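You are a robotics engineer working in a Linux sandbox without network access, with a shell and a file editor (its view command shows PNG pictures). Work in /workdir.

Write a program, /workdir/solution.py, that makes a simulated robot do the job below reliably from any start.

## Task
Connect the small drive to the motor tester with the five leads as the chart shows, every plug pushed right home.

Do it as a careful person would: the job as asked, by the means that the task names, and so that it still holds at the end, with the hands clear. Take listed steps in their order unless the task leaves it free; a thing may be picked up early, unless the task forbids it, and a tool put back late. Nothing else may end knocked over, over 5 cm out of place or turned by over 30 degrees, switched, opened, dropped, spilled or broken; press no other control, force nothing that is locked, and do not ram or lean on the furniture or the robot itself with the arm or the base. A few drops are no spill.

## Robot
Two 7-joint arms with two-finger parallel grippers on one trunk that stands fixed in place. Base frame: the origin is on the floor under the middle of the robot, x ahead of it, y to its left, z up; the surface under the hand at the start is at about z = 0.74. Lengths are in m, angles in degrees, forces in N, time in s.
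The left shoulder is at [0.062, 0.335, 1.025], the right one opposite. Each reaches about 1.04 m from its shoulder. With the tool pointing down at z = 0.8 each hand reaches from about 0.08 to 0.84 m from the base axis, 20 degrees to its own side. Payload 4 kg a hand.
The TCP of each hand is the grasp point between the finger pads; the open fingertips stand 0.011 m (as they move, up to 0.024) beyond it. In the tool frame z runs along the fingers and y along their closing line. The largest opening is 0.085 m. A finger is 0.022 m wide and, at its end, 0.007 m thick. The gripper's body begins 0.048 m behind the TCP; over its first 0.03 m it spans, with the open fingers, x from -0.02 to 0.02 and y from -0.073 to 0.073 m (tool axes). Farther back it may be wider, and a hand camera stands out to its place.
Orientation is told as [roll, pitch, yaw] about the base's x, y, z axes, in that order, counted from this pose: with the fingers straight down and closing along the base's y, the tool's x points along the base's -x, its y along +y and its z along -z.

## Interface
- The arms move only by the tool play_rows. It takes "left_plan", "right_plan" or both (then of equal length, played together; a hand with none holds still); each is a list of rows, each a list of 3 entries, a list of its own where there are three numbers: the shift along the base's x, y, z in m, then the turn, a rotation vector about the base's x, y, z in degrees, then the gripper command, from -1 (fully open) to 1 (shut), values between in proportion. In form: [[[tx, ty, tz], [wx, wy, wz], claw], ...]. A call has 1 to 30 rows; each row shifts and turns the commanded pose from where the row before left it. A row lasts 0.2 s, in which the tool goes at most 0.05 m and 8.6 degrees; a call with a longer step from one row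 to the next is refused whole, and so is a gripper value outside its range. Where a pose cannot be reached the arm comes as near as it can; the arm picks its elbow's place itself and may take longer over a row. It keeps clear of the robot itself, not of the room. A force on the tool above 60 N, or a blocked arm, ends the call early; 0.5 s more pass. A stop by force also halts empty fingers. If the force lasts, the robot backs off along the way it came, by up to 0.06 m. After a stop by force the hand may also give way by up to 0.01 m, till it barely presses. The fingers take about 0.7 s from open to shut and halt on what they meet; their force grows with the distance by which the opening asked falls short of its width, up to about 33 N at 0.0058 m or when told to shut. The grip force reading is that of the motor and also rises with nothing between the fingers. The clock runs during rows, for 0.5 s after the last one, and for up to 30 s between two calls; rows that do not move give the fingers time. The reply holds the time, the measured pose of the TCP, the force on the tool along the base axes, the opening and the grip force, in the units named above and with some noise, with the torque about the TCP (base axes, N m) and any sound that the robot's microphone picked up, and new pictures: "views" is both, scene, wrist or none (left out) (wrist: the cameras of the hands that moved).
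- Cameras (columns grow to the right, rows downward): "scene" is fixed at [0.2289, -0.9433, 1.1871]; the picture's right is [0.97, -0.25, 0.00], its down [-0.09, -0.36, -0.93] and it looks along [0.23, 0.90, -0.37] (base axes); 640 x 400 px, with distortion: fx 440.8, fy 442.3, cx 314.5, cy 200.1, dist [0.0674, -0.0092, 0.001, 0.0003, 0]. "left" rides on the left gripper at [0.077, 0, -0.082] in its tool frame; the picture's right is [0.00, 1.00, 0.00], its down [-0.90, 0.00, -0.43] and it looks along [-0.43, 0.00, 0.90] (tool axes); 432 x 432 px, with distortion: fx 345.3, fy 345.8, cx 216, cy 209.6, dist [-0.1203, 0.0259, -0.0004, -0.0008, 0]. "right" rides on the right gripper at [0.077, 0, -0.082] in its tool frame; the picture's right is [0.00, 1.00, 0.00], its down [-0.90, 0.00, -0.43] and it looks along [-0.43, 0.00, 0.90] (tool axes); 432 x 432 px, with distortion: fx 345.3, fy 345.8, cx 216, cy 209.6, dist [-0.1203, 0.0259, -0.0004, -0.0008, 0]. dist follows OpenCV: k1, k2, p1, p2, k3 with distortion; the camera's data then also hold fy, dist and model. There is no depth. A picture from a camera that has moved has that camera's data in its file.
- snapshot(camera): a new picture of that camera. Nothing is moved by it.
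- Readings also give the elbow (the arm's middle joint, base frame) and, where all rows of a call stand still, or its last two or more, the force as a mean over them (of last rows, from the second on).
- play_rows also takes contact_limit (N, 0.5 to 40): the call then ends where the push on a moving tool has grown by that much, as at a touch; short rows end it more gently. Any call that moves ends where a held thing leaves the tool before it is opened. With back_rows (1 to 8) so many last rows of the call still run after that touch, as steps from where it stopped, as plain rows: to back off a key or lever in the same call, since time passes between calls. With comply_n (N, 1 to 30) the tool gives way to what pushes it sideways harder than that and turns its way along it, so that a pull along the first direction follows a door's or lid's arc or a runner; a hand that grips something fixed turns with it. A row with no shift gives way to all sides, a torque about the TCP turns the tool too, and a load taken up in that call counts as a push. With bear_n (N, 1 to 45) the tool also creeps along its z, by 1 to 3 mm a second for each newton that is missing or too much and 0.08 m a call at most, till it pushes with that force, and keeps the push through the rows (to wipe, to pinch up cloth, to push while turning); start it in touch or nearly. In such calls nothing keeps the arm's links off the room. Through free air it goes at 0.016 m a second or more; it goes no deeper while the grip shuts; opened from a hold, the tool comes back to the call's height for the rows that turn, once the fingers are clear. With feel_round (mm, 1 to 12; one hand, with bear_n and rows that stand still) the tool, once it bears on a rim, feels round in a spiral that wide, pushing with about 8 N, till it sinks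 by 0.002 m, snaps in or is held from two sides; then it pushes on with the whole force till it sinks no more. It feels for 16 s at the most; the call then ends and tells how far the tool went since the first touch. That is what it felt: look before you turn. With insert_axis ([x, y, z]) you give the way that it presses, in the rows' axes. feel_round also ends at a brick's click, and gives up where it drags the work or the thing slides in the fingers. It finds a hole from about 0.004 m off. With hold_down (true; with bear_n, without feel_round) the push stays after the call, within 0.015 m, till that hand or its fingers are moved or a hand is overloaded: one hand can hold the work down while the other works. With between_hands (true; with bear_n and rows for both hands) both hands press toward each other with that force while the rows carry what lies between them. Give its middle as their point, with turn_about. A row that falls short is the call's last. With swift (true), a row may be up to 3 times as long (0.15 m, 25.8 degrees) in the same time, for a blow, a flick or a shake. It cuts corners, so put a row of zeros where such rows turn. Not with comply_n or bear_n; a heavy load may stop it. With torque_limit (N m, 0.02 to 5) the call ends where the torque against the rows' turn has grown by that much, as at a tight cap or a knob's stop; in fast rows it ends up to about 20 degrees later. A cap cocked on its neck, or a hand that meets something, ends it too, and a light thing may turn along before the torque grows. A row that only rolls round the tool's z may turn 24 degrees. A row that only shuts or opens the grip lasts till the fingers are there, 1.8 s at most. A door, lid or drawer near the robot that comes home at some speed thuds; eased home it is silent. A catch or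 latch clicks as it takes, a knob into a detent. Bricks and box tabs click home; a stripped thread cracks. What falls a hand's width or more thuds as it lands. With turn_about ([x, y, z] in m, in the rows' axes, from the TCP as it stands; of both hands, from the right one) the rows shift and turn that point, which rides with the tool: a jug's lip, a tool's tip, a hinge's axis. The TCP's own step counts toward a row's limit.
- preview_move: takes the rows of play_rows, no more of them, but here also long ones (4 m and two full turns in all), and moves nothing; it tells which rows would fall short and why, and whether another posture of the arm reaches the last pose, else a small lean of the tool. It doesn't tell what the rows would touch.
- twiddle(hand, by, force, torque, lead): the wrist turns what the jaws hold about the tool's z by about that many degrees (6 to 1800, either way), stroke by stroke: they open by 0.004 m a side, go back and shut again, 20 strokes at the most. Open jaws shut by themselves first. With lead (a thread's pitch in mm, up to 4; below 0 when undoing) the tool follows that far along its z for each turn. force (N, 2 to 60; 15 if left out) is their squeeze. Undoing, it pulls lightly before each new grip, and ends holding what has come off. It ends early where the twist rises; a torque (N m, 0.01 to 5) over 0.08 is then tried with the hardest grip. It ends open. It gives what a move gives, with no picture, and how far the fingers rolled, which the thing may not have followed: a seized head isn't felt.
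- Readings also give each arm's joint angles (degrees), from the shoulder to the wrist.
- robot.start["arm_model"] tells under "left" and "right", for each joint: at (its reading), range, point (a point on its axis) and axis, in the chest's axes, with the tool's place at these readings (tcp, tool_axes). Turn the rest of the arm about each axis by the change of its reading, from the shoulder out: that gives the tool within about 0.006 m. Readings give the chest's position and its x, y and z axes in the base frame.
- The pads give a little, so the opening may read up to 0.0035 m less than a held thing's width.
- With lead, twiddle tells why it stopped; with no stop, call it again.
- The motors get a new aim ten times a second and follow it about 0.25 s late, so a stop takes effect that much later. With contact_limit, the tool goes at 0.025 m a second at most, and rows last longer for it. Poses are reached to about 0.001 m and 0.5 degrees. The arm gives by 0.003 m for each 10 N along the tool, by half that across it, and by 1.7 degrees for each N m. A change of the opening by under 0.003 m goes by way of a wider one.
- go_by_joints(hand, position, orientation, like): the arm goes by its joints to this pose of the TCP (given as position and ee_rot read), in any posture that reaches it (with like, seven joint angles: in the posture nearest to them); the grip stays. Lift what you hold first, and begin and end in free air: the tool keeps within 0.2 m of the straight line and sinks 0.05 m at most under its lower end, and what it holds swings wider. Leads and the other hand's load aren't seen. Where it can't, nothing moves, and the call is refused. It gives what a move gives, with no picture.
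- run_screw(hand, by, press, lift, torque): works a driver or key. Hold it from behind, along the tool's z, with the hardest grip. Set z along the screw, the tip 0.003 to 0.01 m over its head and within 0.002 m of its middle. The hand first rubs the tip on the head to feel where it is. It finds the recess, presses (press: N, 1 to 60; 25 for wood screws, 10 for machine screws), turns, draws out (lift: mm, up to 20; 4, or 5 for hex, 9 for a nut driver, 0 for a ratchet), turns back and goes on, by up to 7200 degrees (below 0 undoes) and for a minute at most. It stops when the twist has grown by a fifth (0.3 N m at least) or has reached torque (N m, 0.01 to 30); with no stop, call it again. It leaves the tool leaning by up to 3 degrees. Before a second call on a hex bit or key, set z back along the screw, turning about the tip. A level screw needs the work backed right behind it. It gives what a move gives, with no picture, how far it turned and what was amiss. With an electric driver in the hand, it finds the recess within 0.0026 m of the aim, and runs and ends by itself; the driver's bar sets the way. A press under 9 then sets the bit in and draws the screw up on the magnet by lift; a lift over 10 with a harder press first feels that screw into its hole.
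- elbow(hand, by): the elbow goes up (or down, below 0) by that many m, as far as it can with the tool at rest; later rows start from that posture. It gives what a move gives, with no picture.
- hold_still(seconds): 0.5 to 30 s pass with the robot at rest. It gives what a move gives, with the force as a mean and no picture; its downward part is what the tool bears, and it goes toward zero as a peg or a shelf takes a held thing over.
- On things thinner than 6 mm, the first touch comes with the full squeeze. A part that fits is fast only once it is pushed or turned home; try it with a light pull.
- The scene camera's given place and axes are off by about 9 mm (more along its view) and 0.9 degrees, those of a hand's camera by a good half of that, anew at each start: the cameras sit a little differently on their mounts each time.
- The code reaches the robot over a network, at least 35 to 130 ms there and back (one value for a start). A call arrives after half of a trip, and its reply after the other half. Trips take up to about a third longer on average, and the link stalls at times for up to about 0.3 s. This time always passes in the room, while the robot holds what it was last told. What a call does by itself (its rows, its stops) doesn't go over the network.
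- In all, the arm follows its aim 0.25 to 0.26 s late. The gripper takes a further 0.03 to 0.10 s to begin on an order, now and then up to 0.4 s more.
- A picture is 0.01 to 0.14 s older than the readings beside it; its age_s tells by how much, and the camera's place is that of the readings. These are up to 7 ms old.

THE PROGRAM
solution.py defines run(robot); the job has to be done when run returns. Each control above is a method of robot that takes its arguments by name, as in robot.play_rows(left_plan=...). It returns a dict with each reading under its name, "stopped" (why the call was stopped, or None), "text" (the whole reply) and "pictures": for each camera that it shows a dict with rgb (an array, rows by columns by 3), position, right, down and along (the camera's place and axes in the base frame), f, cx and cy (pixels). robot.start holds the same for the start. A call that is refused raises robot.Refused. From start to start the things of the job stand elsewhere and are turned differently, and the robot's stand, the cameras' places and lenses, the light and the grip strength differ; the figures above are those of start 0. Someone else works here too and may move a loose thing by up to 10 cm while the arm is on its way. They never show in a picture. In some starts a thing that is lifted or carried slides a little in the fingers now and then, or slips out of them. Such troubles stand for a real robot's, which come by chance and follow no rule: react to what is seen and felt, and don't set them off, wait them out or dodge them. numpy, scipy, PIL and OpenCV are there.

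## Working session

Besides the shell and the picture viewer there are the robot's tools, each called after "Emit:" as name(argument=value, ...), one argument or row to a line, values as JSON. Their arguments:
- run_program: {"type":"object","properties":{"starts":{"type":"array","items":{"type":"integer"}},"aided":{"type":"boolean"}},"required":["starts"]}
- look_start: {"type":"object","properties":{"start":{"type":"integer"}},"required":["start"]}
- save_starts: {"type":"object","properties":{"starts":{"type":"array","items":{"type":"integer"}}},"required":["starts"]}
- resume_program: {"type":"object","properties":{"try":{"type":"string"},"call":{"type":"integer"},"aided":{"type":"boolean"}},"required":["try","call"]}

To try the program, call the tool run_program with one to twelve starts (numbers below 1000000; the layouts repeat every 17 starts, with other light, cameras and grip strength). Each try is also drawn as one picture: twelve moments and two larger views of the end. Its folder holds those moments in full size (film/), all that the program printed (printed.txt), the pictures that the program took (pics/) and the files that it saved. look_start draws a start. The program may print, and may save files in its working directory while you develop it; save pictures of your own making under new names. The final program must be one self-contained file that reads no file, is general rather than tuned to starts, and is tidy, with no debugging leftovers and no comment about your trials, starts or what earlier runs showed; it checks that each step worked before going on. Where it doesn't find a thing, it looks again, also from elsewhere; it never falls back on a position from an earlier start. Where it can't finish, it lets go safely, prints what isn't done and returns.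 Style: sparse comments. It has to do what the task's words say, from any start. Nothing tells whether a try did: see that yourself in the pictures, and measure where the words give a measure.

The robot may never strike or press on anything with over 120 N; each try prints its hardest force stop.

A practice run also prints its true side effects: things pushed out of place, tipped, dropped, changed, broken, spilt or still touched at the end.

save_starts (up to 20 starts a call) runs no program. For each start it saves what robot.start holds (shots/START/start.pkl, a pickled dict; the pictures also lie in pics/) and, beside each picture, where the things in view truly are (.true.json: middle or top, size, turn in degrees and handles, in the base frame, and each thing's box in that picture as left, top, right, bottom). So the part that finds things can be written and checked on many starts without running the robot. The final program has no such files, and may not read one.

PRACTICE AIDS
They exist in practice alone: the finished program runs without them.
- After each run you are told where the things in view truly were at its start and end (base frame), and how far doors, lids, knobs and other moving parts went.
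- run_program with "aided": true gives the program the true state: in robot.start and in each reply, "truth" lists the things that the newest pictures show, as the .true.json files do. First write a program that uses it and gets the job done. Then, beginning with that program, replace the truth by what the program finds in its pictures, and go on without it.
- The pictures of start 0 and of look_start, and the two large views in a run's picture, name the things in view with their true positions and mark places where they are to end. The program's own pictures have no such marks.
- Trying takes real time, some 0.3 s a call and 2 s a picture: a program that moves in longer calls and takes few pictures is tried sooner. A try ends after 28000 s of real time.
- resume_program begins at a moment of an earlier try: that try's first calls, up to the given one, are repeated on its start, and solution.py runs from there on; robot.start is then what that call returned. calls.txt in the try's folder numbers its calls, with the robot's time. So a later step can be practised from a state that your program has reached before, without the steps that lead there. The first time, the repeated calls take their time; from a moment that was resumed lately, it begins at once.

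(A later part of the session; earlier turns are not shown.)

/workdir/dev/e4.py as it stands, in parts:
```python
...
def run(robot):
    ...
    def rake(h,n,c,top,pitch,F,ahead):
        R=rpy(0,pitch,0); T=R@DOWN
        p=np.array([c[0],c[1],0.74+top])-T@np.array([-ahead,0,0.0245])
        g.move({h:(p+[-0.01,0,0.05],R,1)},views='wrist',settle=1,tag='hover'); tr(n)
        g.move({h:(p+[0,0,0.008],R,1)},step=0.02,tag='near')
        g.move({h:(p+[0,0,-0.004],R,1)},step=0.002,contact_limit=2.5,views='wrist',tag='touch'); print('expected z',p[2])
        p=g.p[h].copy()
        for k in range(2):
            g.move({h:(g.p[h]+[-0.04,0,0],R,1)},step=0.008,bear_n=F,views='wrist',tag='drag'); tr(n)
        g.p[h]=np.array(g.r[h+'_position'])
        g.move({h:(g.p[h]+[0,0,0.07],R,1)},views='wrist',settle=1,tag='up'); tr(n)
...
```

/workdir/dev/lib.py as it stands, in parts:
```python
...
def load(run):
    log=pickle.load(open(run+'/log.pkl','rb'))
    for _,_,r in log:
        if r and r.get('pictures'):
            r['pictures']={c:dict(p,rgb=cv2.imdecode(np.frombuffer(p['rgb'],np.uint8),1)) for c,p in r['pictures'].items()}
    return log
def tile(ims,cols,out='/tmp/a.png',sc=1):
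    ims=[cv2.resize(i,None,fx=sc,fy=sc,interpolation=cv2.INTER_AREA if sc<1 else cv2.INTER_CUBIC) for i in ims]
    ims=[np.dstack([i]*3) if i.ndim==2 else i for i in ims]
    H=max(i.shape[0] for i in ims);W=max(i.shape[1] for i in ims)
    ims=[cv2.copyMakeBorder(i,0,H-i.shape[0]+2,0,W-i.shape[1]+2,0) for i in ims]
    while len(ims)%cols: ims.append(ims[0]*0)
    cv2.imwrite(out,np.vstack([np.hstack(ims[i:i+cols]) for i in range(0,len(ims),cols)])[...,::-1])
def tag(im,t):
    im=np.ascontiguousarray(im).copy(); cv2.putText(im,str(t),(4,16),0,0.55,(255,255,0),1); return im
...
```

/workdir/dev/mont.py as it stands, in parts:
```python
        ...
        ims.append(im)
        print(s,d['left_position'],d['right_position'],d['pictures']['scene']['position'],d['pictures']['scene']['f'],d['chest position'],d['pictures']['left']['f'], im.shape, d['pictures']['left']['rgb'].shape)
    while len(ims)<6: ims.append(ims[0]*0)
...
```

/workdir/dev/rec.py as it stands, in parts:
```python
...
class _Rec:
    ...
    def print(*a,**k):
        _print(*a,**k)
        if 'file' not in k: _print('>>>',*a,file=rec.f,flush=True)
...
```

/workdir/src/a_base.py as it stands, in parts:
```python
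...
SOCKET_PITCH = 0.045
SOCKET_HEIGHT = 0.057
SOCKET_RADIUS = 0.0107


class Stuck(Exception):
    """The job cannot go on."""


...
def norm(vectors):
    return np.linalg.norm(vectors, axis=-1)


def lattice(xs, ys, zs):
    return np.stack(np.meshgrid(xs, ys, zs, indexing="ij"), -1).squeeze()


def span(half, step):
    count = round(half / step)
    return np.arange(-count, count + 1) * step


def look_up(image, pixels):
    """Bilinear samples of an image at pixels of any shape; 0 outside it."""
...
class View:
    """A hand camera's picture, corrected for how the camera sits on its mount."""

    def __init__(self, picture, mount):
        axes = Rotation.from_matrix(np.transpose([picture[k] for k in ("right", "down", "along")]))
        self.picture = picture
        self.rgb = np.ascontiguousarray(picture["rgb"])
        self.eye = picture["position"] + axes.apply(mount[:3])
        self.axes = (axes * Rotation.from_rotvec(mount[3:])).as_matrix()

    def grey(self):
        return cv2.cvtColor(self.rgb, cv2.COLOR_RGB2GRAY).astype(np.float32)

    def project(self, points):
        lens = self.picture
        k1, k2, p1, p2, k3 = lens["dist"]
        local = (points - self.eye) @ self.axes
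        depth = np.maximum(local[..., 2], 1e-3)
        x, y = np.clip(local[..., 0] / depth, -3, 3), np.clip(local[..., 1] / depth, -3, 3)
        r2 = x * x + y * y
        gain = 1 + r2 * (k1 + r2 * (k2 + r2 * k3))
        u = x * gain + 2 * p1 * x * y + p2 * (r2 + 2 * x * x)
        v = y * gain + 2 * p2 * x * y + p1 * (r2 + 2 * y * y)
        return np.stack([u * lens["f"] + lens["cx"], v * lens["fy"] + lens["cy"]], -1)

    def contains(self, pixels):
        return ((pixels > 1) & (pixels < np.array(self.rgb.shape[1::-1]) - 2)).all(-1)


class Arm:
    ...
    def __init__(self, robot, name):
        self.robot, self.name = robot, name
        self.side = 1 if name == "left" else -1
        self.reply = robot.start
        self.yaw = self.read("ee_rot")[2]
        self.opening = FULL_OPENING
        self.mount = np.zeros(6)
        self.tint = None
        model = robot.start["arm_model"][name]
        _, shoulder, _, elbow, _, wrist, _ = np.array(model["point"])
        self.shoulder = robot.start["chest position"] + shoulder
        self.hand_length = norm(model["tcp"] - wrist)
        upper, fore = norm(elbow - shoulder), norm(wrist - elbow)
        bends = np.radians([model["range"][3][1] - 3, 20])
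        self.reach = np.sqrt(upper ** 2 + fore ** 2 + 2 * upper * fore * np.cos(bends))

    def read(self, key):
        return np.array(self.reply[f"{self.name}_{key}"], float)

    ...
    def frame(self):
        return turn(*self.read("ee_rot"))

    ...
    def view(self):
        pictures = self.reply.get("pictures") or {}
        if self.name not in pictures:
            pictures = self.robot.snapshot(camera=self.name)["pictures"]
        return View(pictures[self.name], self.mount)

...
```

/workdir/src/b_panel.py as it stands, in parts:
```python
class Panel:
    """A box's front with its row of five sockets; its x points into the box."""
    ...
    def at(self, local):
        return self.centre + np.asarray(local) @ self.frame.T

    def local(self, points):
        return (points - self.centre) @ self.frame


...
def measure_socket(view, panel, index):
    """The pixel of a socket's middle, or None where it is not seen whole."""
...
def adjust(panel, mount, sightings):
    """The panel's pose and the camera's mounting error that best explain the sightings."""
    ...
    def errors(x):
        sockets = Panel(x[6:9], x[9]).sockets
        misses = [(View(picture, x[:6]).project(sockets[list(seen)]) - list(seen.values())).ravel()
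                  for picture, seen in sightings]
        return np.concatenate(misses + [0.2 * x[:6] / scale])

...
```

```bash
cd /workdir && cat runs/007_start24/moves.txt | cut -c1-260 && python3 dev/lib.py runs/007_start24 0 22 5 0.7
```

```text
1 play_rows 1.2 (1)  l [0.4205, 0.2385, 1.0996] [-0.1, 0.1, 9.9] [-0.3, 0.3, -0.9] 0.0854 [-24, 13, -48, 87, 9, 85, 146] 
2 play_rows 2.1 (1)  r [0.4201, -0.2383, 1.0993] [-0.1, 0.3, -10.1] [-0.2, -0.1, 1.7] 0.0852 [-39, 24, -78, 86, 23, 89, 131] 
3 play_rows 4.1 (2) {'views': 'wrist'} l [0.4176, 0.1712, 1.0933] [0.1, -12.0, 0.1] [0.0, 0.2, -0.2] 0.0854 [-18, 7, -52, 94, 13, 72, 144] 
4 play_rows 7.0 (3) {'views': 'wrist'} r [0.4171, -0.1709, 1.0923] [0.3, -12.2, 0.2] [-0.3, -0.2, -1.2] 0.0852 [-37, 17, -83, 95, 26, 75, 131] 
>>> [(np.float32(1.065361), array([0.658 , 0.0471, 0.797 ]), np.float64(0.0)), (np.float32(1.302731), array([ 0.664 , -0.2575,  0.782 ]), np.float64(0.0))]
5 play_rows 9.7 (3) {'views': 'wrist'} r [0.4708, -0.3251, 1.1305] [-0.2, 5.0, -5.2] [-0.2, -0.1, -0.5] 0.0852 [-38, 32, -74, 69, 29, 104, 147] 
>>> home True
6 play_rows 12.5 (3) {'views': 'wrist'} l [0.5719, 0.0395, 0.9494] [0.1, -15.2, 5.1] [0.3, 0.3, -0.3] 0.0854 [13, 40, -39, 78, 40, 64, 115] 
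7 play_rows 15.2 (4) {'views': 'wrist'} l [0.6089, 0.0019, 0.9137] [0.0, -19.9, 44.7] [-0.1, 1.2, -0.7] 0.0854 [30, 52, -24, 57, 40, 78, 80] 
8 play_rows 18.2 (3) {'views': 'wrist'} l [0.5775, 0.0501, 0.916] [-0.2, -36.0, 0.0] [-0.2, -0.2, 0.1] 0.0854 [24, 33, -23, 104, 70, 37, 84] 
9 play_rows 20.7 (3) {'views': 'wrist'} l [0.596, 0.0717, 0.9162] [0.0, -17.9, -18.2] [0.2, 0.3, 0.3] 0.0854 [-1, 43, -49, 87, 48, 52, 136] 
10 play_rows 23.8 (3) {'views': 'wrist'} l [0.6107, 0.033, 0.9152] [0.1, 5.1, 20.0] [-0.4, -0.3, 0.5] 0.0854 [13, 58, -42, 46, 30, 87, 118] 
11 play_rows 26.0 (3) {'views': 'wrist'} l [0.6099, 0.0503, 0.8956] [-0.2, -5.4, -0.3] [-0.1, 0.6, 0.0] 0.0854 [9, 52, -44, 65, 39, 71, 130] 
>>> [0.66   0.0503 0.7969] -0.15753725065961413 [-0.0026 -0.     -0.0018 -0.0041  0.008   0.0044] 6
12 play_rows 28.5 (3) {'views': 'wrist'} l [0.4706, 0.1157, 1.1295] [0.0, 5.4, 5.0] [-0.1, -0.8, 0.7] 0.0854 [0, 32, -53, 59, 21, 103, 130] 
>>> home True
13 play_rows 31.1 (2) {'views': 'wrist'} r [0.5791, -0.2526, 0.9343] [0.0, -15.0, -4.9] [0.1, -0.6, 0.5] 0.0852 [-26, 40, -62, 96, 52, 59, 124] 
14 play_rows 33.8 (3) {'views': 'wrist'} r [0.6129, -0.2014, 0.9045] [-0.1, -20.1, -45.1] [-0.4, -0.2, 0.4] 0.0852 [0, 44, -42, 84, 53, 67, 78] 
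15 play_rows 36.9 (3) {'views': 'wrist'} r [0.5764, -0.2506, 0.9074] [0.2, -35.7, -0.8] [-0.6, -0.1, 0.1] 0.0852 [-19, 30, -44, 120, 92, 29, 82] 
16 play_rows 39.7 (3) {'views': 'wrist'} r [0.5957, -0.27, 0.9165] [0.1, -18.3, 18.2] [0.6, -0.1, -0.1] 0.0852 [-36, 48, -71, 98, 58, 55, 147] 
17 play_rows 42.7 (3) {'views': 'wrist'} r [0.6085, -0.2313, 0.9143] [0.0, 4.9, -19.6] [0.6, -0.2, 0.2] 0.0852 [-16, 55, -58, 66, 41, 83, 124] 
18 play_rows 45.0 (3) {'views': 'wrist'} r [0.6089, -0.2498, 0.8955] [-0.3, -4.9, -0.1] [0.3, 0.6, 1.1] 0.0852 [-22, 53, -62, 81, 50, 71, 136] 
>>> [ 0.6591 -0.2497  0.7961] 0.23014429207120304 [ 0.0008  0.0001 -0.0111 -0.0106  0.0127 -0.0037] 6
19 play_rows 48.1 (3) {'views': 'wrist'} r [0.6625, -0.1536, 1.1881] [0.3, -33.0, 10.3] [-0.2, -0.1, 0.8] 0.0852 [-16, 34, -71, 63, 51, 75, 146] 
20 play_rows 50.5 (3) {'views': 'wrist'} r [0.4719, -0.324, 1.1333] [-0.2, 5.1, -5.2] [-0.1, 0.8, 0.9] 0.0852 [-38, 33, -75, 68, 30, 105, 146] 
>>> home True
21 play_rows 53.6 (3) {'views': 'wrist'} l [0.3754, 0.278, 0.8262] [0.2, -0.2, 90.9] [-0.1, -0.7, 1.0] 0.0252 [-9, 26, -24, 127, 20, 31, 59] 
>>> hover white plug True
22 play_rows 55.2 (2) {'views': 'wrist'} l [0.4028, 0.1832, 0.8258] [-0.2, -0.1, 89.9] [-0.9, 0.1, 0.3] 0.0252 [6, 30, -23, 118, 20, 36, 47] 
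>>> hover blue plug True
23 play_rows 57.1 (2) {'views': 'wrist'} l [0.5579, 0.2897, 0.8262] [0.2, 0.2, 95.9] [-0.2, 0.3, -0.2] 0.0252 [-9, 42, -22, 92, 19, 49, 64] 
>>> hover red plug True
24 play_rows 58.5 (1)  l [0.5581, 0.2916, 0.8858] [0.0, 0.3, 96.0] [-0.8, 0.0, -0.6] 0.0252 [-10, 37, -24, 89, 16, 58, 66] 
25 play_rows 61.8 (3) {'views': 'wrist'} l [0.4707, 0.1137, 1.1299] [0.0, 4.9, 5.2] [0.0, 0.3, 0.5] 0.0852 [1, 32, -51, 59, 21, 102, 131] 
>>> home True
26 play_rows 65.0 (3) {'views': 'wrist'} r [0.3847, -0.2764, 0.8244] [-0.2, 0.0, -88.9] [0.7, 0.2, 0.1] 0.0256 [-17, 30, -35, 125, 30, 34, 51] 
>>> hover white plug True
27 play_rows 66.6 (1) {'views': 'wrist'} r [0.4009, -0.3702, 0.8264] [0.1, 0.0, -90.0] [0.1, 0.3, 0.3] 0.0256 [-33, 30, -36, 123, 30, 36, 66] 
>>> hover blue plug True
28 play_rows 67.9 (1)  r [0.399, -0.37, 0.8852] [0.1, 0.0, -90.0] [-0.6, -0.3, -0.1] 0.0256 [-39, 24, -42, 118, 22, 46, 74] 
29 play_rows 71.1 (3) {'views': 'wrist'} r [0.4714, -0.3235, 1.1303] [-0.1, 4.8, -5.0] [0.4, 0.5, 0.8] 0.0847 [-37, 30, -70, 70, 26, 102, 150] 
>>> home True
```

View /tmp/a.png

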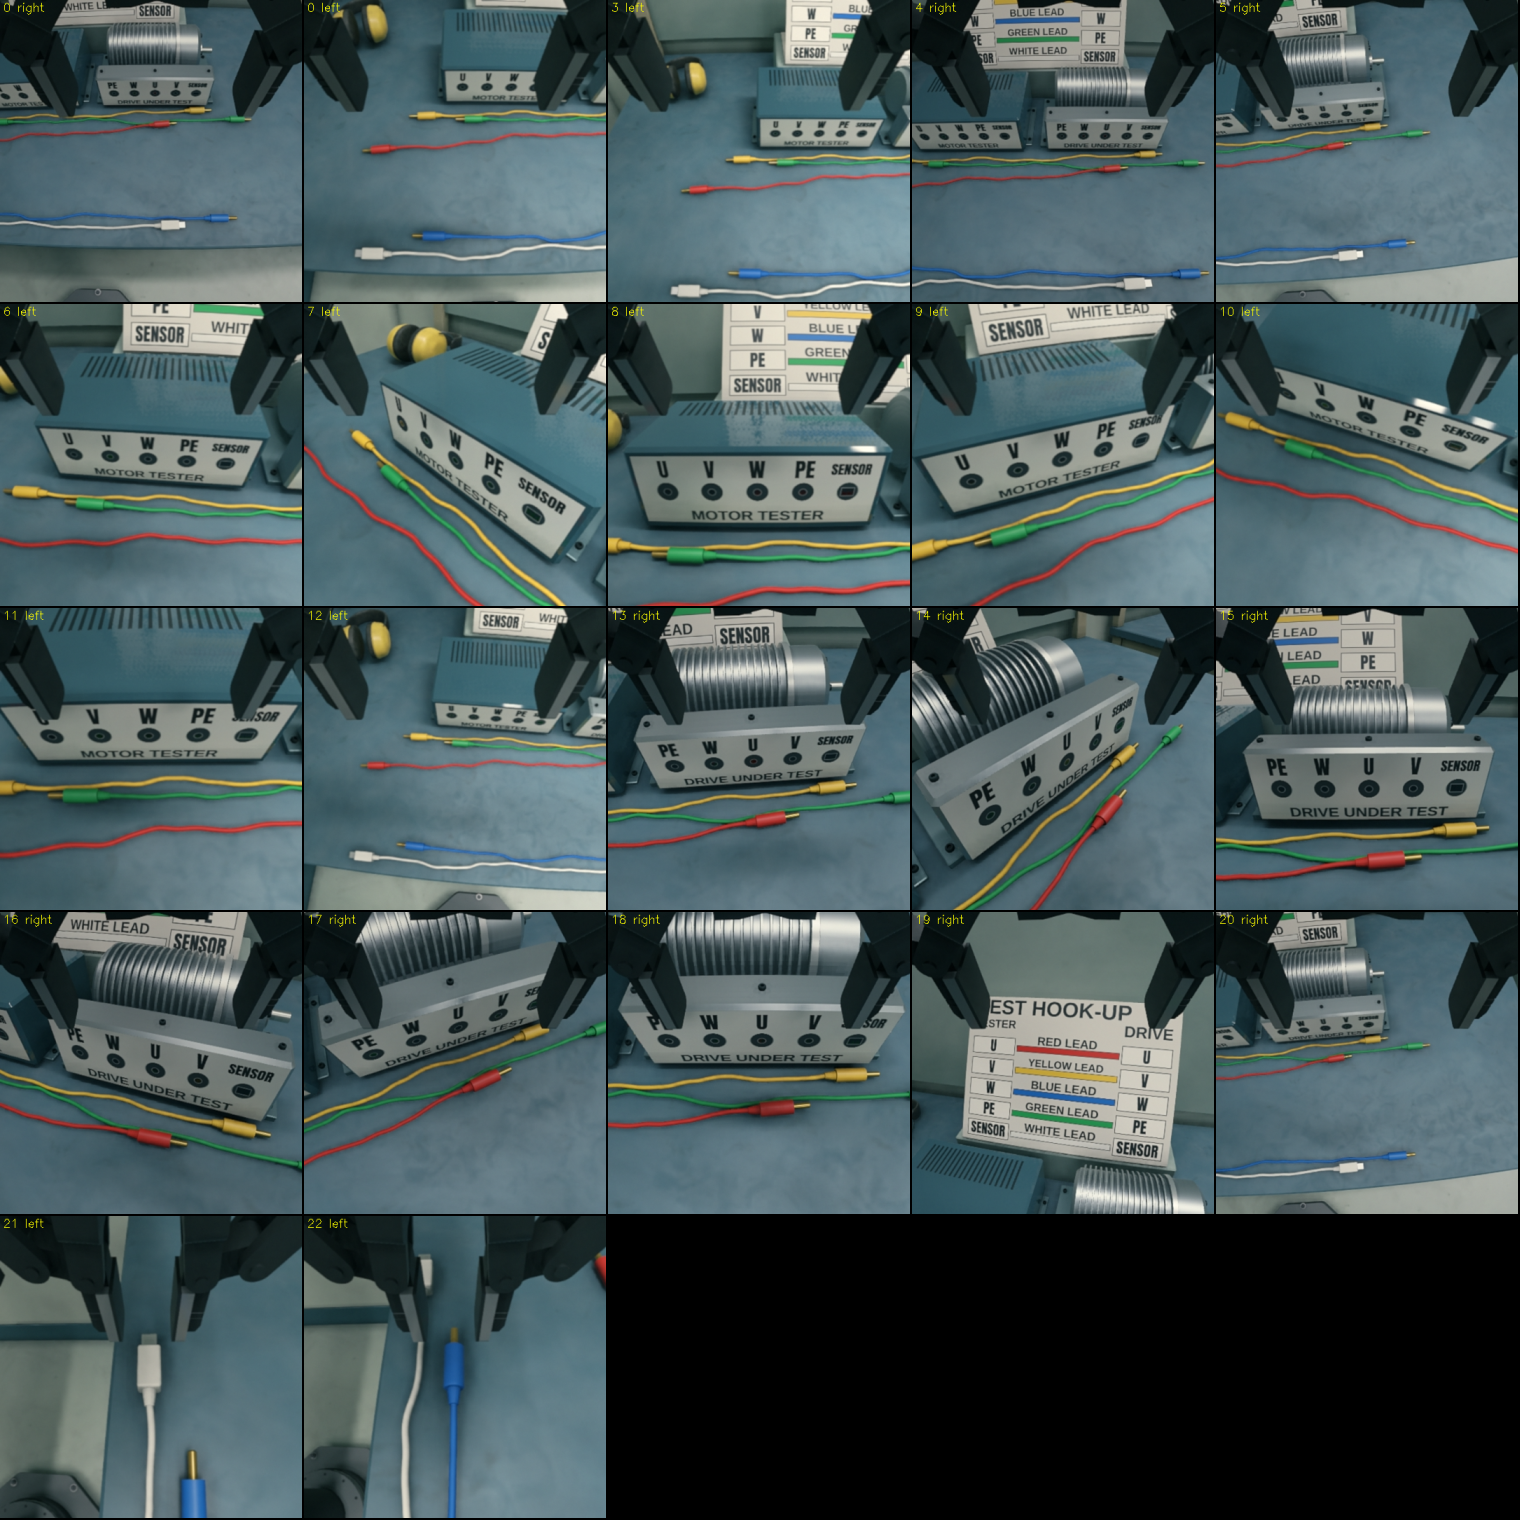

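View /workdir/start0/pics/000_scene.png

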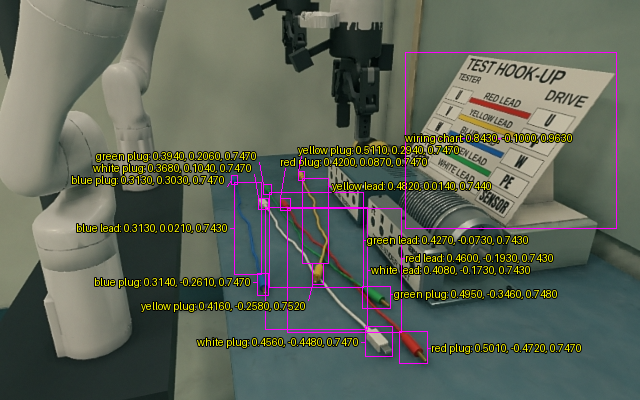

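```bash
cd /workdir && cat > dev/t_cal.py <<'E'
import sys; sys.path.insert(0,'dev')
from lib import *
src=open('src/a_base.py').read()+open('src/b_panel.py').read()
for wgt in (0.2,0.08,0.03):
  exec(src.replace('0.2 * x[:6]',f'{wgt} * x[:6]'))
  print('w',wgt)
  for run,px,my in (('007_start17',.56,-.1),('007_start24',.66,-.1),('007_start1007',.51,.05)):
    log=load('runs/'+run)
    pics={h:[r['pictures'][h] for n,k,r in log[1:] if r and h in (r.get('pictures') or {}) and r[h+'_position'][2]<0.99 and r[h+'_width']>0.08] for h in ('left','right')}
    for h,s in (('left',1),('right',-1)):
        true=np.array([px,my+s*.15,.797]); panel=Panel(true+0.002,0); mount=np.zeros(6); S=[]
        for p in pics[h]:
            v=View(p,mount); seen={i:q for i in range(5) if (q:=measure_socket(v,panel,i)) is not None}
            S.append((p,seen)); panel,mount,err=adjust(panel,mount,S)
        print(run,h,[len(s) for _,s in S],((panel.centre-true)*1000).round(2),round(panel.yaw,2),(mount*1000).round(1),round(err,2))
E
python3 dev/t_cal.py; python3 - <<'E'
import sys; sys.path.insert(0,'/workdir/dev')
from lib import *
log=load('/workdir/runs/007_start24')
for t in log[0][2]['truth']:
    if 'plug' not in t['name'] and 'lead' not in t['name']: print(t)
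for i in range(6,19):
    r=log[i][2]
    for c,p in r['pictures'].items(): print(i,c,p.get('age_s'))
E
```

```text
w 0.2
007_start17 left [5, 5, 5, 5, 4, 5] [ 0.12  0.29 -0.33] -0.18 [ 0.3  2.8 -4.2  6.9 -0.4  2. ] 0.12
007_start17 right [5, 5, 5, 5, 4, 5] [-0.42 -0.09 -0.17] -0.09 [ 5.6  0.8 -4.3  5.5 16.5  7.1] 0.13
007_start24 left [5, 5, 5, 5, 4, 5] [-0.03  0.32 -0.14] -0.16 [-2.5 -0.  -1.8 -4.1  8.   4.4] 0.12
007_start24 right [5, 5, 5, 5, 4, 5] [-0.89  0.33 -0.94] 0.23 [  0.8   0.2 -11.1 -10.5  12.7  -3.7] 0.08
007_start1007 left [5, 5, 5, 5, 4, 5] [ 0.05  0.19 -0.38] 0.08 [  2.4   0.8  -6.5   1.2 -10.3   1.6] 0.11
007_start1007 right [5, 5, 5, 5, 4, 5] [-1.18  0.35 -0.92] 0.14 [ 0.4 -5.6 10.8 -4.2 11.9 -0.5] 0.2
w 0.08
007_start17 left [5, 5, 5, 5, 4, 5] [ 0.12  0.29 -0.32] -0.18 [ 0.3  2.8 -4.2  7.2 -0.5  2. ] 0.12
007_start17 right [5, 5, 5, 5, 4, 5] [-0.42 -0.08 -0.17] -0.09 [ 5.6  0.9 -4.3  5.7 16.7  7.1] 0.13
007_start24 left [5, 5, 5, 5, 4, 5] [-0.04  0.32 -0.15] -0.16 [-2.6 -0.  -1.8 -4.1  8.2  4.4] 0.12
007_start24 right [5, 5, 5, 5, 4, 5] [-0.89  0.34 -0.92] 0.24 [  0.7   0.1 -11.1 -10.8  13.   -3.8] 0.09
007_start1007 left [5, 5, 5, 5, 4, 5] [ 0.05  0.19 -0.38] 0.07 [  2.5   0.8  -6.5   1.3 -10.6   1.7] 0.11
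007_start1007 right [5, 5, 5, 5, 4, 5] [-1.17  0.35 -0.92] 0.15 [ 0.3 -5.7 10.8 -4.3 12.1 -0.6] 0.2
w 0.03
007_start17 left [5, 5, 5, 5, 4, 5] [ 0.12  0.29 -0.32] -0.19 [ 0.3  2.8 -4.2  7.2 -0.5  2.1] 0.12
007_start17 right [5, 5, 5, 5, 4, 5] [-0.43 -0.09 -0.17] -0.09 [ 5.5  0.8 -4.3  5.7 16.7  7.1] 0.13
007_start24 left [5, 5, 5, 5, 4, 5] [-0.03  0.32 -0.14] -0.16 [-2.6 -0.  -1.8 -4.1  8.2  4.4] 0.12
007_start24 right [5, 5, 5, 5, 4, 5] [-0.89  0.33 -0.92] 0.24 [  0.7   0.1 -11.1 -10.9  13.1  -3.8] 0.09
007_start1007 left [5, 5, 5, 5, 4, 5] [ 0.05  0.19 -0.37] 0.07 [  2.5   0.8  -6.5   1.3 -10.6   1.7] 0.11
007_start1007 right [5, 5, 5, 5, 4, 5] [-1.18  0.35 -0.92] 0.15 [ 0.3 -5.7 10.8 -4.4 12.1 -0.6] 0.2
6 left 0.033
7 left 0.027
8 left 0.053
9 left 0.048
10 left 0.041
11 left 0.049
12 left 0.031
13 right 0.036
14 right 0.043
15 right 0.029
16 right 0.043
17 right 0.049
18 right 0.031
```

```bash
cd /workdir && cat > dev/prep.py <<'E'
import sys; sys.path.insert(0,'/workdir/dev')
from lib import *
import os
SRC=''.join(open(f).read() for f in sorted(glob.glob('/workdir/src/*.py')))
open('/tmp/all_src.py','w').write(SRC)
exec(compile(SRC,'/tmp/all_src.py','exec'))
PX=[.56,.56,.61,.66,.51,.61,.61,.66,.66,.61,.61,.61,.56,.61,.56,.66,.61]
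MY=[-.1,0,-.1,-.1,.05,-.1,.05,-.1,0,-.15,0,-.05,-.05,0,0,-.1,0]
def recal(run,log):
    k=int(run.split('start')[1])%17; out={}
    for h,s in (('left',1),('right',-1)):
        pics=[r['pictures'][h] for n,_,r in log[1:24] if r and h in (r.get('pictures') or {}) and r[h+'_position'][2]<0.99 and r[h+'_width']>0.08][:6]
        panel=Panel(np.array([PX[k],MY[k]+s*.15,.797]),0); mount=np.zeros(6); S=[]
        for p in pics:
            v=View(p,mount); seen={i:q for i in range(5) if (q:=measure_socket(v,panel,i)) is not None}
            if len(seen)>2: S.append((p,seen)); panel,mount,err=adjust(panel,mount,S)
        out[h]=(panel,mount,[View(p,mount) for p,_ in S])
    return out
E
cat > dev/t_col.py <<'E'
exec(open('/workdir/dev/prep.py').read())
for run in ('007_start17','007_start24','007_start1007'):
    log=load('runs/'+run); C=recal(run,log)
    for h,(panel,mount,views) in C.items():
        pts=panel.at(lattice(0,SOCKET_PITCH*(np.arange(4)-1.5),span(0.008,0.002)))
        print(run,h,'panel',[np.median(look_up(v.rgb,v.project(pts)).reshape(-1,3),0).astype(int).tolist() for v in views])
        tint=np.median([np.log(8.+look_up(v.rgb,v.project(pts))).reshape(-1,3) for v in views],(0,1))
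        for i,(n,k,r) in enumerate(log):
            if i>0 and r and h in (r.get('pictures') or {}) and (r[h+'_position'][2]>1.0 or r[h+'_width']<0.03) and r[h+'_ee_rot'][1]>-5:
                v=View(r['pictures'][h],mount); m=np.median(v.rgb[30:200,100:330].reshape(-1,3),0); L=np.log(m+8)-tint
                print('   ',i,m,np.round([L[0]-L[1],L[2]-L[1],L[1]],2))
E
python3 dev/t_col.py
```

```text
007_start17 left panel [[195, 190, 171], [186, 182, 163], [200, 195, 175], [192, 188, 168], [194, 190, 171], [212, 205, 185]]
    13 [114. 132. 131.] [-0.16  0.09 -0.35]
    22 [109. 127. 125.] [-0.17  0.09 -0.39]
    23 [ 99. 122. 120.] [-0.22  0.08 -0.43]
    24 [106. 124. 121.] [-0.17  0.08 -0.41]
    26 [109. 127. 125.] [-0.17  0.09 -0.39]
007_start17 right panel [[144, 140, 123], [160, 155, 137], [152, 148, 131], [169, 165, 145], [151, 146, 128], [156, 151, 133]]
    6 [110. 126. 124.] [-0.16  0.11 -0.16]
    21 [109. 124. 122.] [-0.15  0.11 -0.18]
    27 [ 90. 103.  97.] [-0.16  0.07 -0.35]
    28 [ 88. 102.  99.] [-0.17  0.09 -0.36]
    30 [117. 133. 131.] [-0.15  0.11 -0.11]
007_start24 left panel [[152, 155, 145], [166, 172, 161], [153, 158, 148], [156, 161, 150], [144, 150, 141], [142, 147, 139]]
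    12 [104. 129. 138.] [-0.17  0.13 -0.19]
    21 [ 90. 114. 122.] [-0.19  0.13 -0.31]
    22 [ 88. 115. 125.] [-0.22  0.14 -0.3 ]
    23 [ 87. 112. 120.] [-0.2   0.13 -0.32]
    25 [ 99. 124. 133.] [-0.18  0.13 -0.23]
007_start24 right panel [[125, 132, 126], [122, 128, 124], [116, 122, 118], [117, 122, 117], [110, 118, 113], [124, 132, 128]]
    5 [ 97. 122. 133.] [-0.17  0.11 -0.03]
    20 [ 94. 117. 128.] [-0.16  0.11 -0.07]
    26 [ 84. 106. 118.] [-0.17  0.13 -0.16]
    27 [ 72.  95. 105.] [-0.21  0.12 -0.26]
    29 [ 94. 117. 128.] [-0.16  0.11 -0.07]
007_start1007 left panel [[82, 82, 74], [74, 75, 67], [86, 84, 76], [77, 77, 68], [71, 73, 65], [76, 78, 69]]
    13 [64. 75. 74.] [-0.14  0.09 -0.04]
    22 [57. 69. 68.] [-0.17  0.08 -0.11]
    23 [48. 60. 59.] [-0.19  0.08 -0.23]
    25 [62. 74. 73.] [-0.16  0.09 -0.05]
007_start1007 right panel [[134, 140, 129], [121, 127, 117], [131, 137, 126], [130, 136, 124], [114, 121, 111], [124, 130, 120]]
    6 [110. 132. 136.] [-0.13  0.1   0.01]
    21 [111. 133. 137.] [-0.13  0.1   0.01]
    26 [ 79.  98. 100.] [-0.16  0.09 -0.27]
    27 [ 93. 114. 118.] [-0.15  0.11 -0.13]
    29 [114. 136. 140.] [-0.13  0.1   0.04]
```

```bash
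cd /workdir && python3 - <<'E'
import re
s=open('src/a_base.py').read()
s=s.replace('''SOCKET_RADIUS = 0.0107
''','''SOCKET_RADIUS = 0.0107

# Log ratios red/green and blue/green, against a neutral surface.
HUES = {"red": (1.1, -0.06), "yellow": (0.2, -0.85), "green": (-0.9, -0.4), "blue": (-0.76, 0.5)}
COLOURS = [*HUES, "white"]
''')
s=s.replace('''    def __init__(self, picture, mount):
        axes''','''    def __init__(self, picture, mount, tint=0.0):
        axes''').replace('''        self.picture = picture
''','''        self.picture, self.tint = picture, tint
''').replace('''    def project(self, points):''','''    def tones(self):
        """Per pixel: the two log colour ratios and the log brightness."""
        red, green, blue = np.moveaxis(np.log(self.rgb + np.float32(8)), -1, 0)
        return (np.dstack([red - green, blue - green, green]) - self.tint).astype(np.float32)

    def project(self, points):''').replace("self.tint = None","self.tint = 0.0").replace("return View(pictures[self.name], self.mount)","return View(pictures[self.name], self.mount, self.tint)")
open('src/a_base.py','w').write(s)
E
cat > src/c_chart.py <<'E'
def hue_share(tones, colour):
    """How much of a lead's colour each pixel has, from 0 to about 1."""
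    hue = np.float32(HUES[colour])
    along = tones[..., :2] @ hue
    across = np.abs(tones[..., 0] * hue[1] - tones[..., 1] * hue[0])
    return np.where(across < 0.5 * along, along / (hue @ hue), 0)


def glyph(patch):
    """A label's lettering at a standard size, and its log aspect ratio."""
    paper = np.percentile(patch, 80)
    ink = np.clip((paper - patch) / max(paper - patch.min(), 1), 0, 1).astype(np.float32)
    _, parts = cv2.connectedComponents(np.uint8(ink > 0.45))
    rim = np.concatenate([parts[0], parts[-1], parts[:, 0], parts[:, -1], [0]])
    letters = ~np.isin(parts, rim)
    if letters.sum() < 30:
        return None
    places = np.argwhere(letters)[:, ::-1]
    low, high = np.percentile(places, [1, 99], axis=0)
    grid = lattice(span(0.6, 0.04), span(0.6, 0.04), 0)[..., :2]
    shape = look_up(ink, (low + high) / 2 + grid * (high - low))
    shape = cv2.GaussianBlur(shape, (0, 0), 1.2) - cv2.GaussianBlur(shape, (0, 0), 5)
    return shape.ravel() / np.linalg.norm(shape), np.log(np.divide(*(high - low + 1)))


def panel_glyphs(panel, views):
    """The labels over the sockets, from the view that faces them best."""
    view = max(views, key=lambda v: -panel.local(v.eye)[0] / norm(panel.local(v.eye)))
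    window = lattice(0, -span(0.026, 0.0004), 0.026 - span(0.014, 0.0004)).swapaxes(0, 1)
    return [glyph(look_up(view.grey(), view.project(socket + window @ panel.frame.T)))
            for socket in panel.sockets]


def chart_bar(view, colour):
    """The left and right end of a colour's bar on the chart, in pixels."""
    count, parts = cv2.connectedComponents(np.uint8(hue_share(view.tones(), colour) > 0.45))
    for part in sorted(range(1, count), key=lambda i: -np.sum(parts == i))[:4]:
        places = np.argwhere(parts == part)[:, ::-1]
        if len(places) < 300 or not view.contains(places).all():
            continue
        spread, axes = np.linalg.eigh(np.cov(places.T))
        width, length = np.sqrt(12 * spread)
        if 8 < length / width < 25 and len(places) > 0.9 * width * length:
            half = axes[:, 1] * np.sign(axes[0, 1]) * length / 2
            return places.mean(0) + half, places.mean(0) - half
    return None


def read_chart(view, panels):
    """For each panel, the socket that each colour belongs in; None if it is not clear."""
    bars = [chart_bar(view, colour) for colour in HUES]
    if any(bar is None for bar in bars):
        return None
    bars, wiring = np.array(bars), []
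    for end, panel in enumerate(panels):
        column = bars[:, 1 - end] + 1.265 * (bars[:, end] - bars[:, 1 - end])
        down = column[column[:, 1].argmin()] - column[column[:, 1].argmax()]
        labels = []
        for middle, (left, right) in zip(column, bars):
            axes = np.array([down * norm(right - left) / norm(down), right - left])
            window = lattice(span(0.085, 0.0025), span(0.22, 0.0025), 0)[..., :2] @ axes
            labels.append(glyph(look_up(view.grey(), middle + window)))
        if None in labels or None in panel.glyphs:
            return None
        fit = np.array([[a[0] @ b[0] - 0.5 * abs(a[1] - b[1]) for b in panel.glyphs] for a in labels])
        orders = sorted(itertools.permutations(range(5)), key=lambda o: -fit[range(4), o[:4]].sum())
        best, second = (fit[range(4), order[:4]] for order in orders[:2])
        DBG.append((fit, labels, best, second))
        if best.min() < 0.5 or best.sum() - second.sum() < 0.15:
            return None
        wiring.append(dict(zip(COLOURS, orders[0])))
    return wiring


E
cat > dev/t_chart.py <<'E'
exec(open('/workdir/dev/prep.py').read())
ims=[]; g0=glyph
def glyph(p):
    ims.append(np.clip(p*200/np.percentile(p,80),0,255).astype(np.uint8)); return g0(p)
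for run in sys.argv[1:]:
    log=load(run); C=recal(run,log); panels=[]; DBG=[]
    for h,(panel,mount,views) in C.items():
        pts=panel.at(lattice(0,SOCKET_PITCH*(np.arange(4)-1.5),span(0.008,0.002)))
        tint=np.median([look_up(v.tones(),v.project(pts)).reshape(-1,3) for v in views],(0,1))
        panel.glyphs=panel_glyphs(panel,views); panels.append(panel)
    r=next(r for n,k,r in log[1:] if r and r['right_ee_rot'][1]<-25 and r['right_position'][2]>1.05)
    print(run,read_chart(View(r['pictures']['right'],mount,tint),panels))
    for f,l,b,s in DBG: print(f.round(2),b.min(),b.sum()-s.sum())
    while len(ims)%9: ims.append(ims[0]*0)
tile(ims,9)
E
python3 dev/t_chart.py runs/007*
```

```text
runs/007_start1007 None
[[ 0.95  0.8   0.43  0.24 -0.23]
 [ 0.69  0.92  0.36  0.04 -0.34]
 [ 0.29  0.17  0.42  0.93  0.  ]
 [ 0.44  0.42  0.94  0.38 -0.05]] 0.920870519986809 0.3890442252159123
[[ 0.27  0.41  0.99  0.79 -0.28]
 [ 0.15  0.39  0.77  0.97 -0.35]
 [ 0.24  0.29  0.57  0.52 -0.43]
 [ 0.39  0.97  0.38  0.36  0.02]] 0.2400926196803292 0.3851190008450933
runs/007_start17 None
[[-1.23 -1.1  -0.53 -0.7  -0.18]
 [-1.08 -0.99 -0.53 -0.51 -0.31]
 [-1.1  -0.99 -0.39 -0.38 -0.11]
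 [-1.11 -0.97 -0.55 -0.44 -0.26]] -0.9861308103199549 0.05508295819163367
runs/007_start24 None
[[ 0.5   0.56  0.12 -0.03 -0.65]
 [ 0.71  0.89  0.38  0.09 -0.42]
 [ 0.31  0.19  0.46  0.96  0.01]
 [ 0.46  0.45  0.93  0.42 -0.08]] 0.49711703813664876 0.11950671672821045
```

View /tmp/a.png

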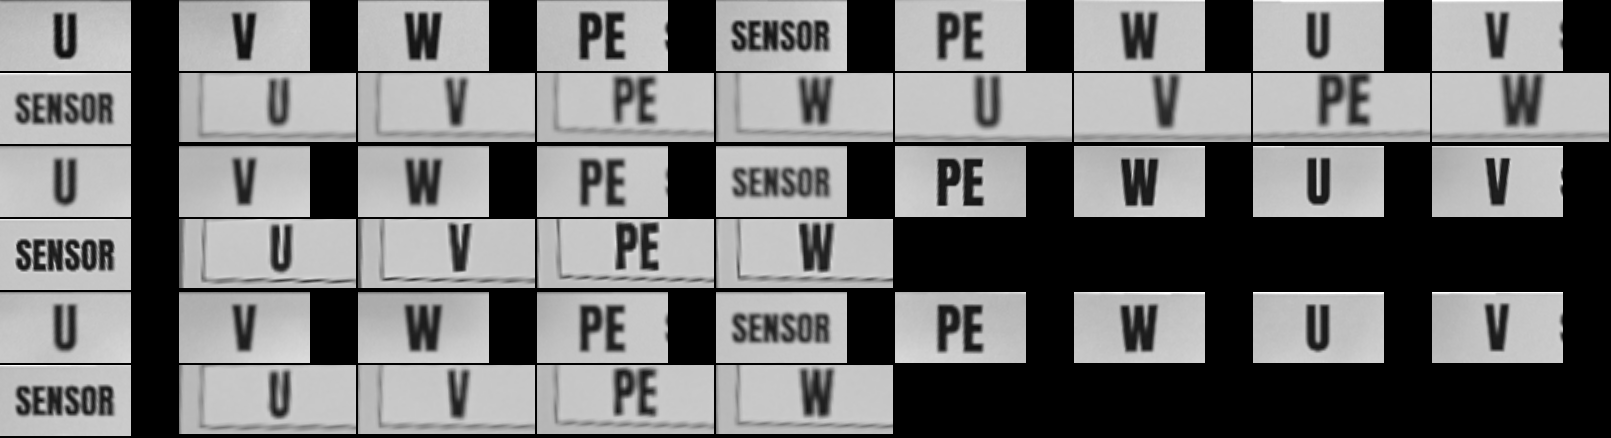

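```bash
cd /workdir && python3 - <<'E'
s=open('src/c_chart.py').read()
a=s.index('def glyph'); b=s.index('def panel_glyphs')
s=s[:a]+'''def glyph(patch):
    """A label's lettering at a standard size, and its log aspect ratio."""
    paper = np.percentile(patch, 80)
    ink = np.clip((paper - patch) / max(paper - patch.min(), 1), 0, 1).astype(np.float32)
    bold = cv2.GaussianBlur(ink, (0, 0), 3.5)
    _, parts = cv2.connectedComponents(np.uint8(bold > 0.3 * bold.max()))
    rim = np.concatenate([parts[:, 0], parts[:, -1]])
    middle = len(patch) // 2
    strong = parts[middle][bold[middle] > 0.6 * bold.max()]
    places = np.argwhere(np.isin(parts, np.setdiff1d(strong, rim)) & (ink > 0.45))[:, ::-1]
    if len(places) < 30:
        return None
    low, high = np.percentile(places, [1, 99], axis=0)
    grid = lattice(span(0.6, 0.04), span(0.6, 0.04), 0)[..., :2]
    shape = look_up(ink, (low + high) / 2 + grid * (high - low))
    shape = cv2.GaussianBlur(shape, (0, 0), 1.2) - cv2.GaussianBlur(shape, (0, 0), 5)
    return shape.ravel() / np.linalg.norm(shape), np.log(np.divide(*(high - low + 1)))


'''+s[b:]
a=s.index('    bars, wiring = np.array(bars), []'); b=s.index('        if None in labels')
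s=s[:a]+'''    bars = np.float32(bars)
    corners = bars[[bars[:, 0, 1].argmax(), bars[:, 0, 1].argmin()]].reshape(4, 2)
    to_pixels = cv2.getPerspectiveTransform(np.float32([[0, 0], [1, 0], [0, 1], [1, 1]]), corners)
    rows = cv2.perspectiveTransform(bars, np.linalg.inv(to_pixels))[..., 1].mean(1)
    pitch, wiring = np.median(np.diff(np.sort(rows))), []
    for panel, column in zip(panels, (-0.275, 1.275)):
        labels = []
        for row in rows:
            window = lattice(column + span(0.2, 0.0025), row + pitch * (span(0.4, 0.01) - 0.07), 0)
            pixels = cv2.perspectiveTransform(window[..., :2].swapaxes(0, 1), to_pixels)
            labels.append(glyph(look_up(view.grey(), pixels)))
'''+s[b:]
open('src/c_chart.py','w').write(s)
E
python3 dev/t_chart.py runs/007*
```

```text
runs/007_start1007 [{'red': 0, 'yellow': 1, 'green': 3, 'blue': 2, 'white': 4}, {'red': 2, 'yellow': 3, 'green': 0, 'blue': 1, 'white': 4}]
[[ 0.9   0.71  0.38  0.19 -0.27]
 [ 0.65  0.87  0.33 -0.01 -0.38]
 [ 0.29  0.19  0.43  0.92 -0.03]
 [ 0.47  0.44  0.9   0.36 -0.08]] 0.8737607784682142 0.4062537550926204
[[ 0.17  0.32  0.91  0.69 -0.37]
 [ 0.08  0.3   0.68  0.89 -0.44]
 [ 0.91  0.4   0.34  0.22 -0.06]
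 [ 0.31  0.92  0.47  0.46 -0.06]] 0.8857564648572971 0.4239311218261719
runs/007_start17 [{'red': 0, 'yellow': 1, 'green': 3, 'blue': 2, 'white': 4}, {'red': 2, 'yellow': 3, 'green': 0, 'blue': 1, 'white': 4}]
[[ 0.91  0.72  0.31  0.26 -0.37]
 [ 0.69  0.89  0.31  0.06 -0.43]
 [ 0.37  0.21  0.5   0.92  0.  ]
 [ 0.5   0.48  0.9   0.25 -0.1 ]] 0.8852805762184446 0.387692391872406
[[ 0.17  0.32  0.88  0.74 -0.26]
 [ 0.05  0.32  0.72  0.9  -0.36]
 [ 0.91  0.49  0.39  0.26  0.02]
 [ 0.27  0.9   0.44  0.41 -0.03]] 0.8845887072382479 0.3197813034057613
runs/007_start24 [{'red': 0, 'yellow': 1, 'green': 3, 'blue': 2, 'white': 4}, {'red': 2, 'yellow': 3, 'green': 0, 'blue': 1, 'white': 4}]
[[ 0.92  0.73  0.4   0.24 -0.35]
 [ 0.72  0.89  0.36  0.08 -0.43]
 [ 0.34  0.23  0.49  0.92 -0.02]
 [ 0.5   0.45  0.87  0.34 -0.13]] 0.8744110195456593 0.3533310890197754
[[ 0.21  0.34  0.93  0.79 -0.33]
 [ 0.05  0.29  0.68  0.91 -0.42]
 [ 0.92  0.44  0.36  0.22 -0.02]
 [ 0.31  0.91  0.45  0.43 -0.08]] 0.9143283793406645 0.37332242727279663
```

View /tmp/a.png

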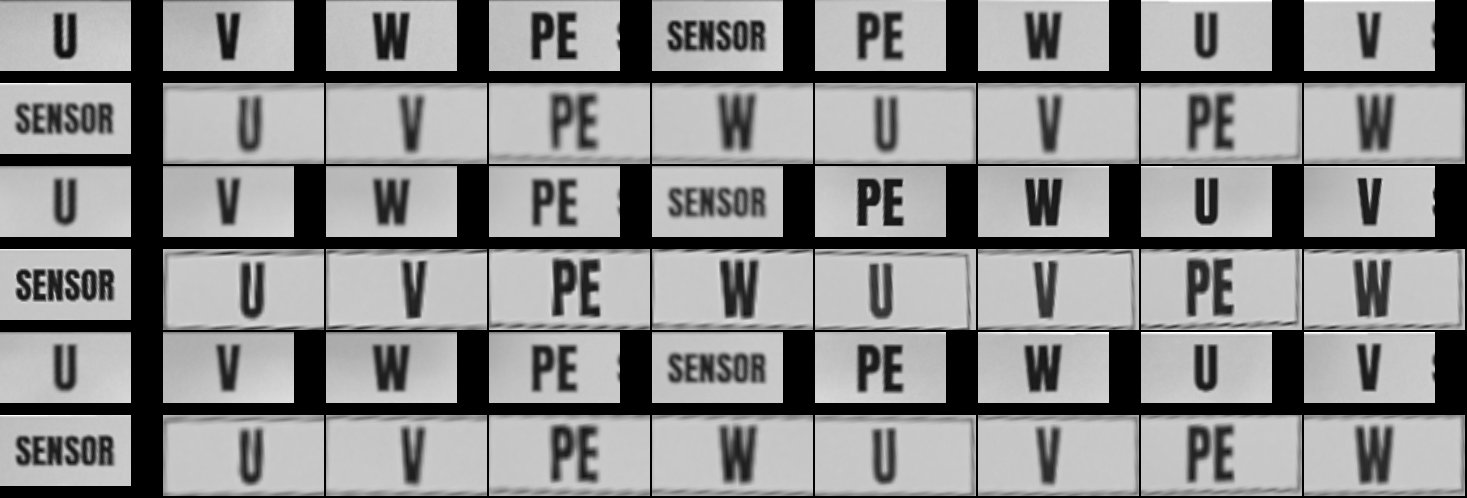

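```bash
cd /workdir && sed -i 's/span(0.4, 0.01) - 0.07/span(0.4, 0.011) - 0.07/' src/c_chart.py && cat dev/e3.py && ls runs/004_start0 && python3 - <<'E'
import sys; sys.path.insert(0,'/workdir/dev')
from lib import *
ims=[]
for f in sorted(glob.glob('runs/004_start0/r*.pkl')):
    r=pickle.load(open(f,'rb'))
    for c,p in r['pictures'].items():
        if c!='scene': ims.append(tag(p['rgb'][::-1,::-1][0:260,126:306],f[-7:-4]+c[0]))
tile(ims,6,sc=1.5)
E
```

```text
def cl(w): return 1-2*w/0.085
def run(robot):
    g=Rig(robot)
    I=rpy()
    g.move({'right':([0.42,-0.42,1.0],I,None)})
    def one(h,c,yaw,sock,back,pin):
        a=np.radians(yaw); d=np.array([np.cos(a),np.sin(a),0]); R=rpy(0,0,yaw)
        p=np.array(c)-back*d; p[2]=0.7655
        g.move({h:(p+[0,0,0.06],R,cl(0.035))},views='wrist',settle=2,tag='hover')
        g.move({h:(p,R,None)},step=0.02,views='wrist',settle=2,tag='down')
        g.move({h:(p,R,1)},views='wrist',settle=2,tag='close')
        p[2]=0.87
        g.move({h:(p,R,1)},step=0.02,tag='lift')
        s=np.array(sock)+[-0.017-pin-0.006,0,0.018]
        g.move({h:(s+[-0.01,0,0.05],I,1)},step=0.02,turn=6,views='both',settle=2,tag='carry')
        g.move({h:(s,I,1)},step=0.02,views='wrist',settle=3,tag='pre')
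        print([t for t in g.r['truth'] if 'plug' in t['name'] and t['centre'][2]>0.77])
        f0=g.r[h+'_contact_force'][0]
        for k in range(14):
            s[0]+=0.003 if k else 0.005
            g.move({h:(s,I,1)},settle=3,tag='push')
            if g.r[h+'_contact_force'][0]<-28: break
        g.move({h:(s,I,1)},settle=3,tag='in',views='wrist')
        s[0]-=0.003
        g.move({h:(s,I,1)},settle=1,tag='relax')
        g.move({h:(s,I,cl(0.03))},settle=1,tag='open')
        g.move({h:(s+[0,0,0.07],I,None)},step=0.02,settle=1,tag='up',views='both')
        print([t for t in g.r['truth'] if 'plug' in t['name']])
    one('left',[0.511,0.294,0.747],85,[0.56,0.095,0.797],0.003,0.018)
    one('left',[0.368,0.104,0.747],99,[0.56,-0.04,0.797],0.0005,0.013)
calls.txt
film
film.png
pics
printed.txt
r002.pkl
r003.pkl
r004.pkl
r006.pkl
r007.pkl
r021.pkl
r024.pkl
r025.pkl
r026.pkl
r027.pkl
r029.pkl
r030.pkl
r043.pkl
r046.pkl
solution.py
```

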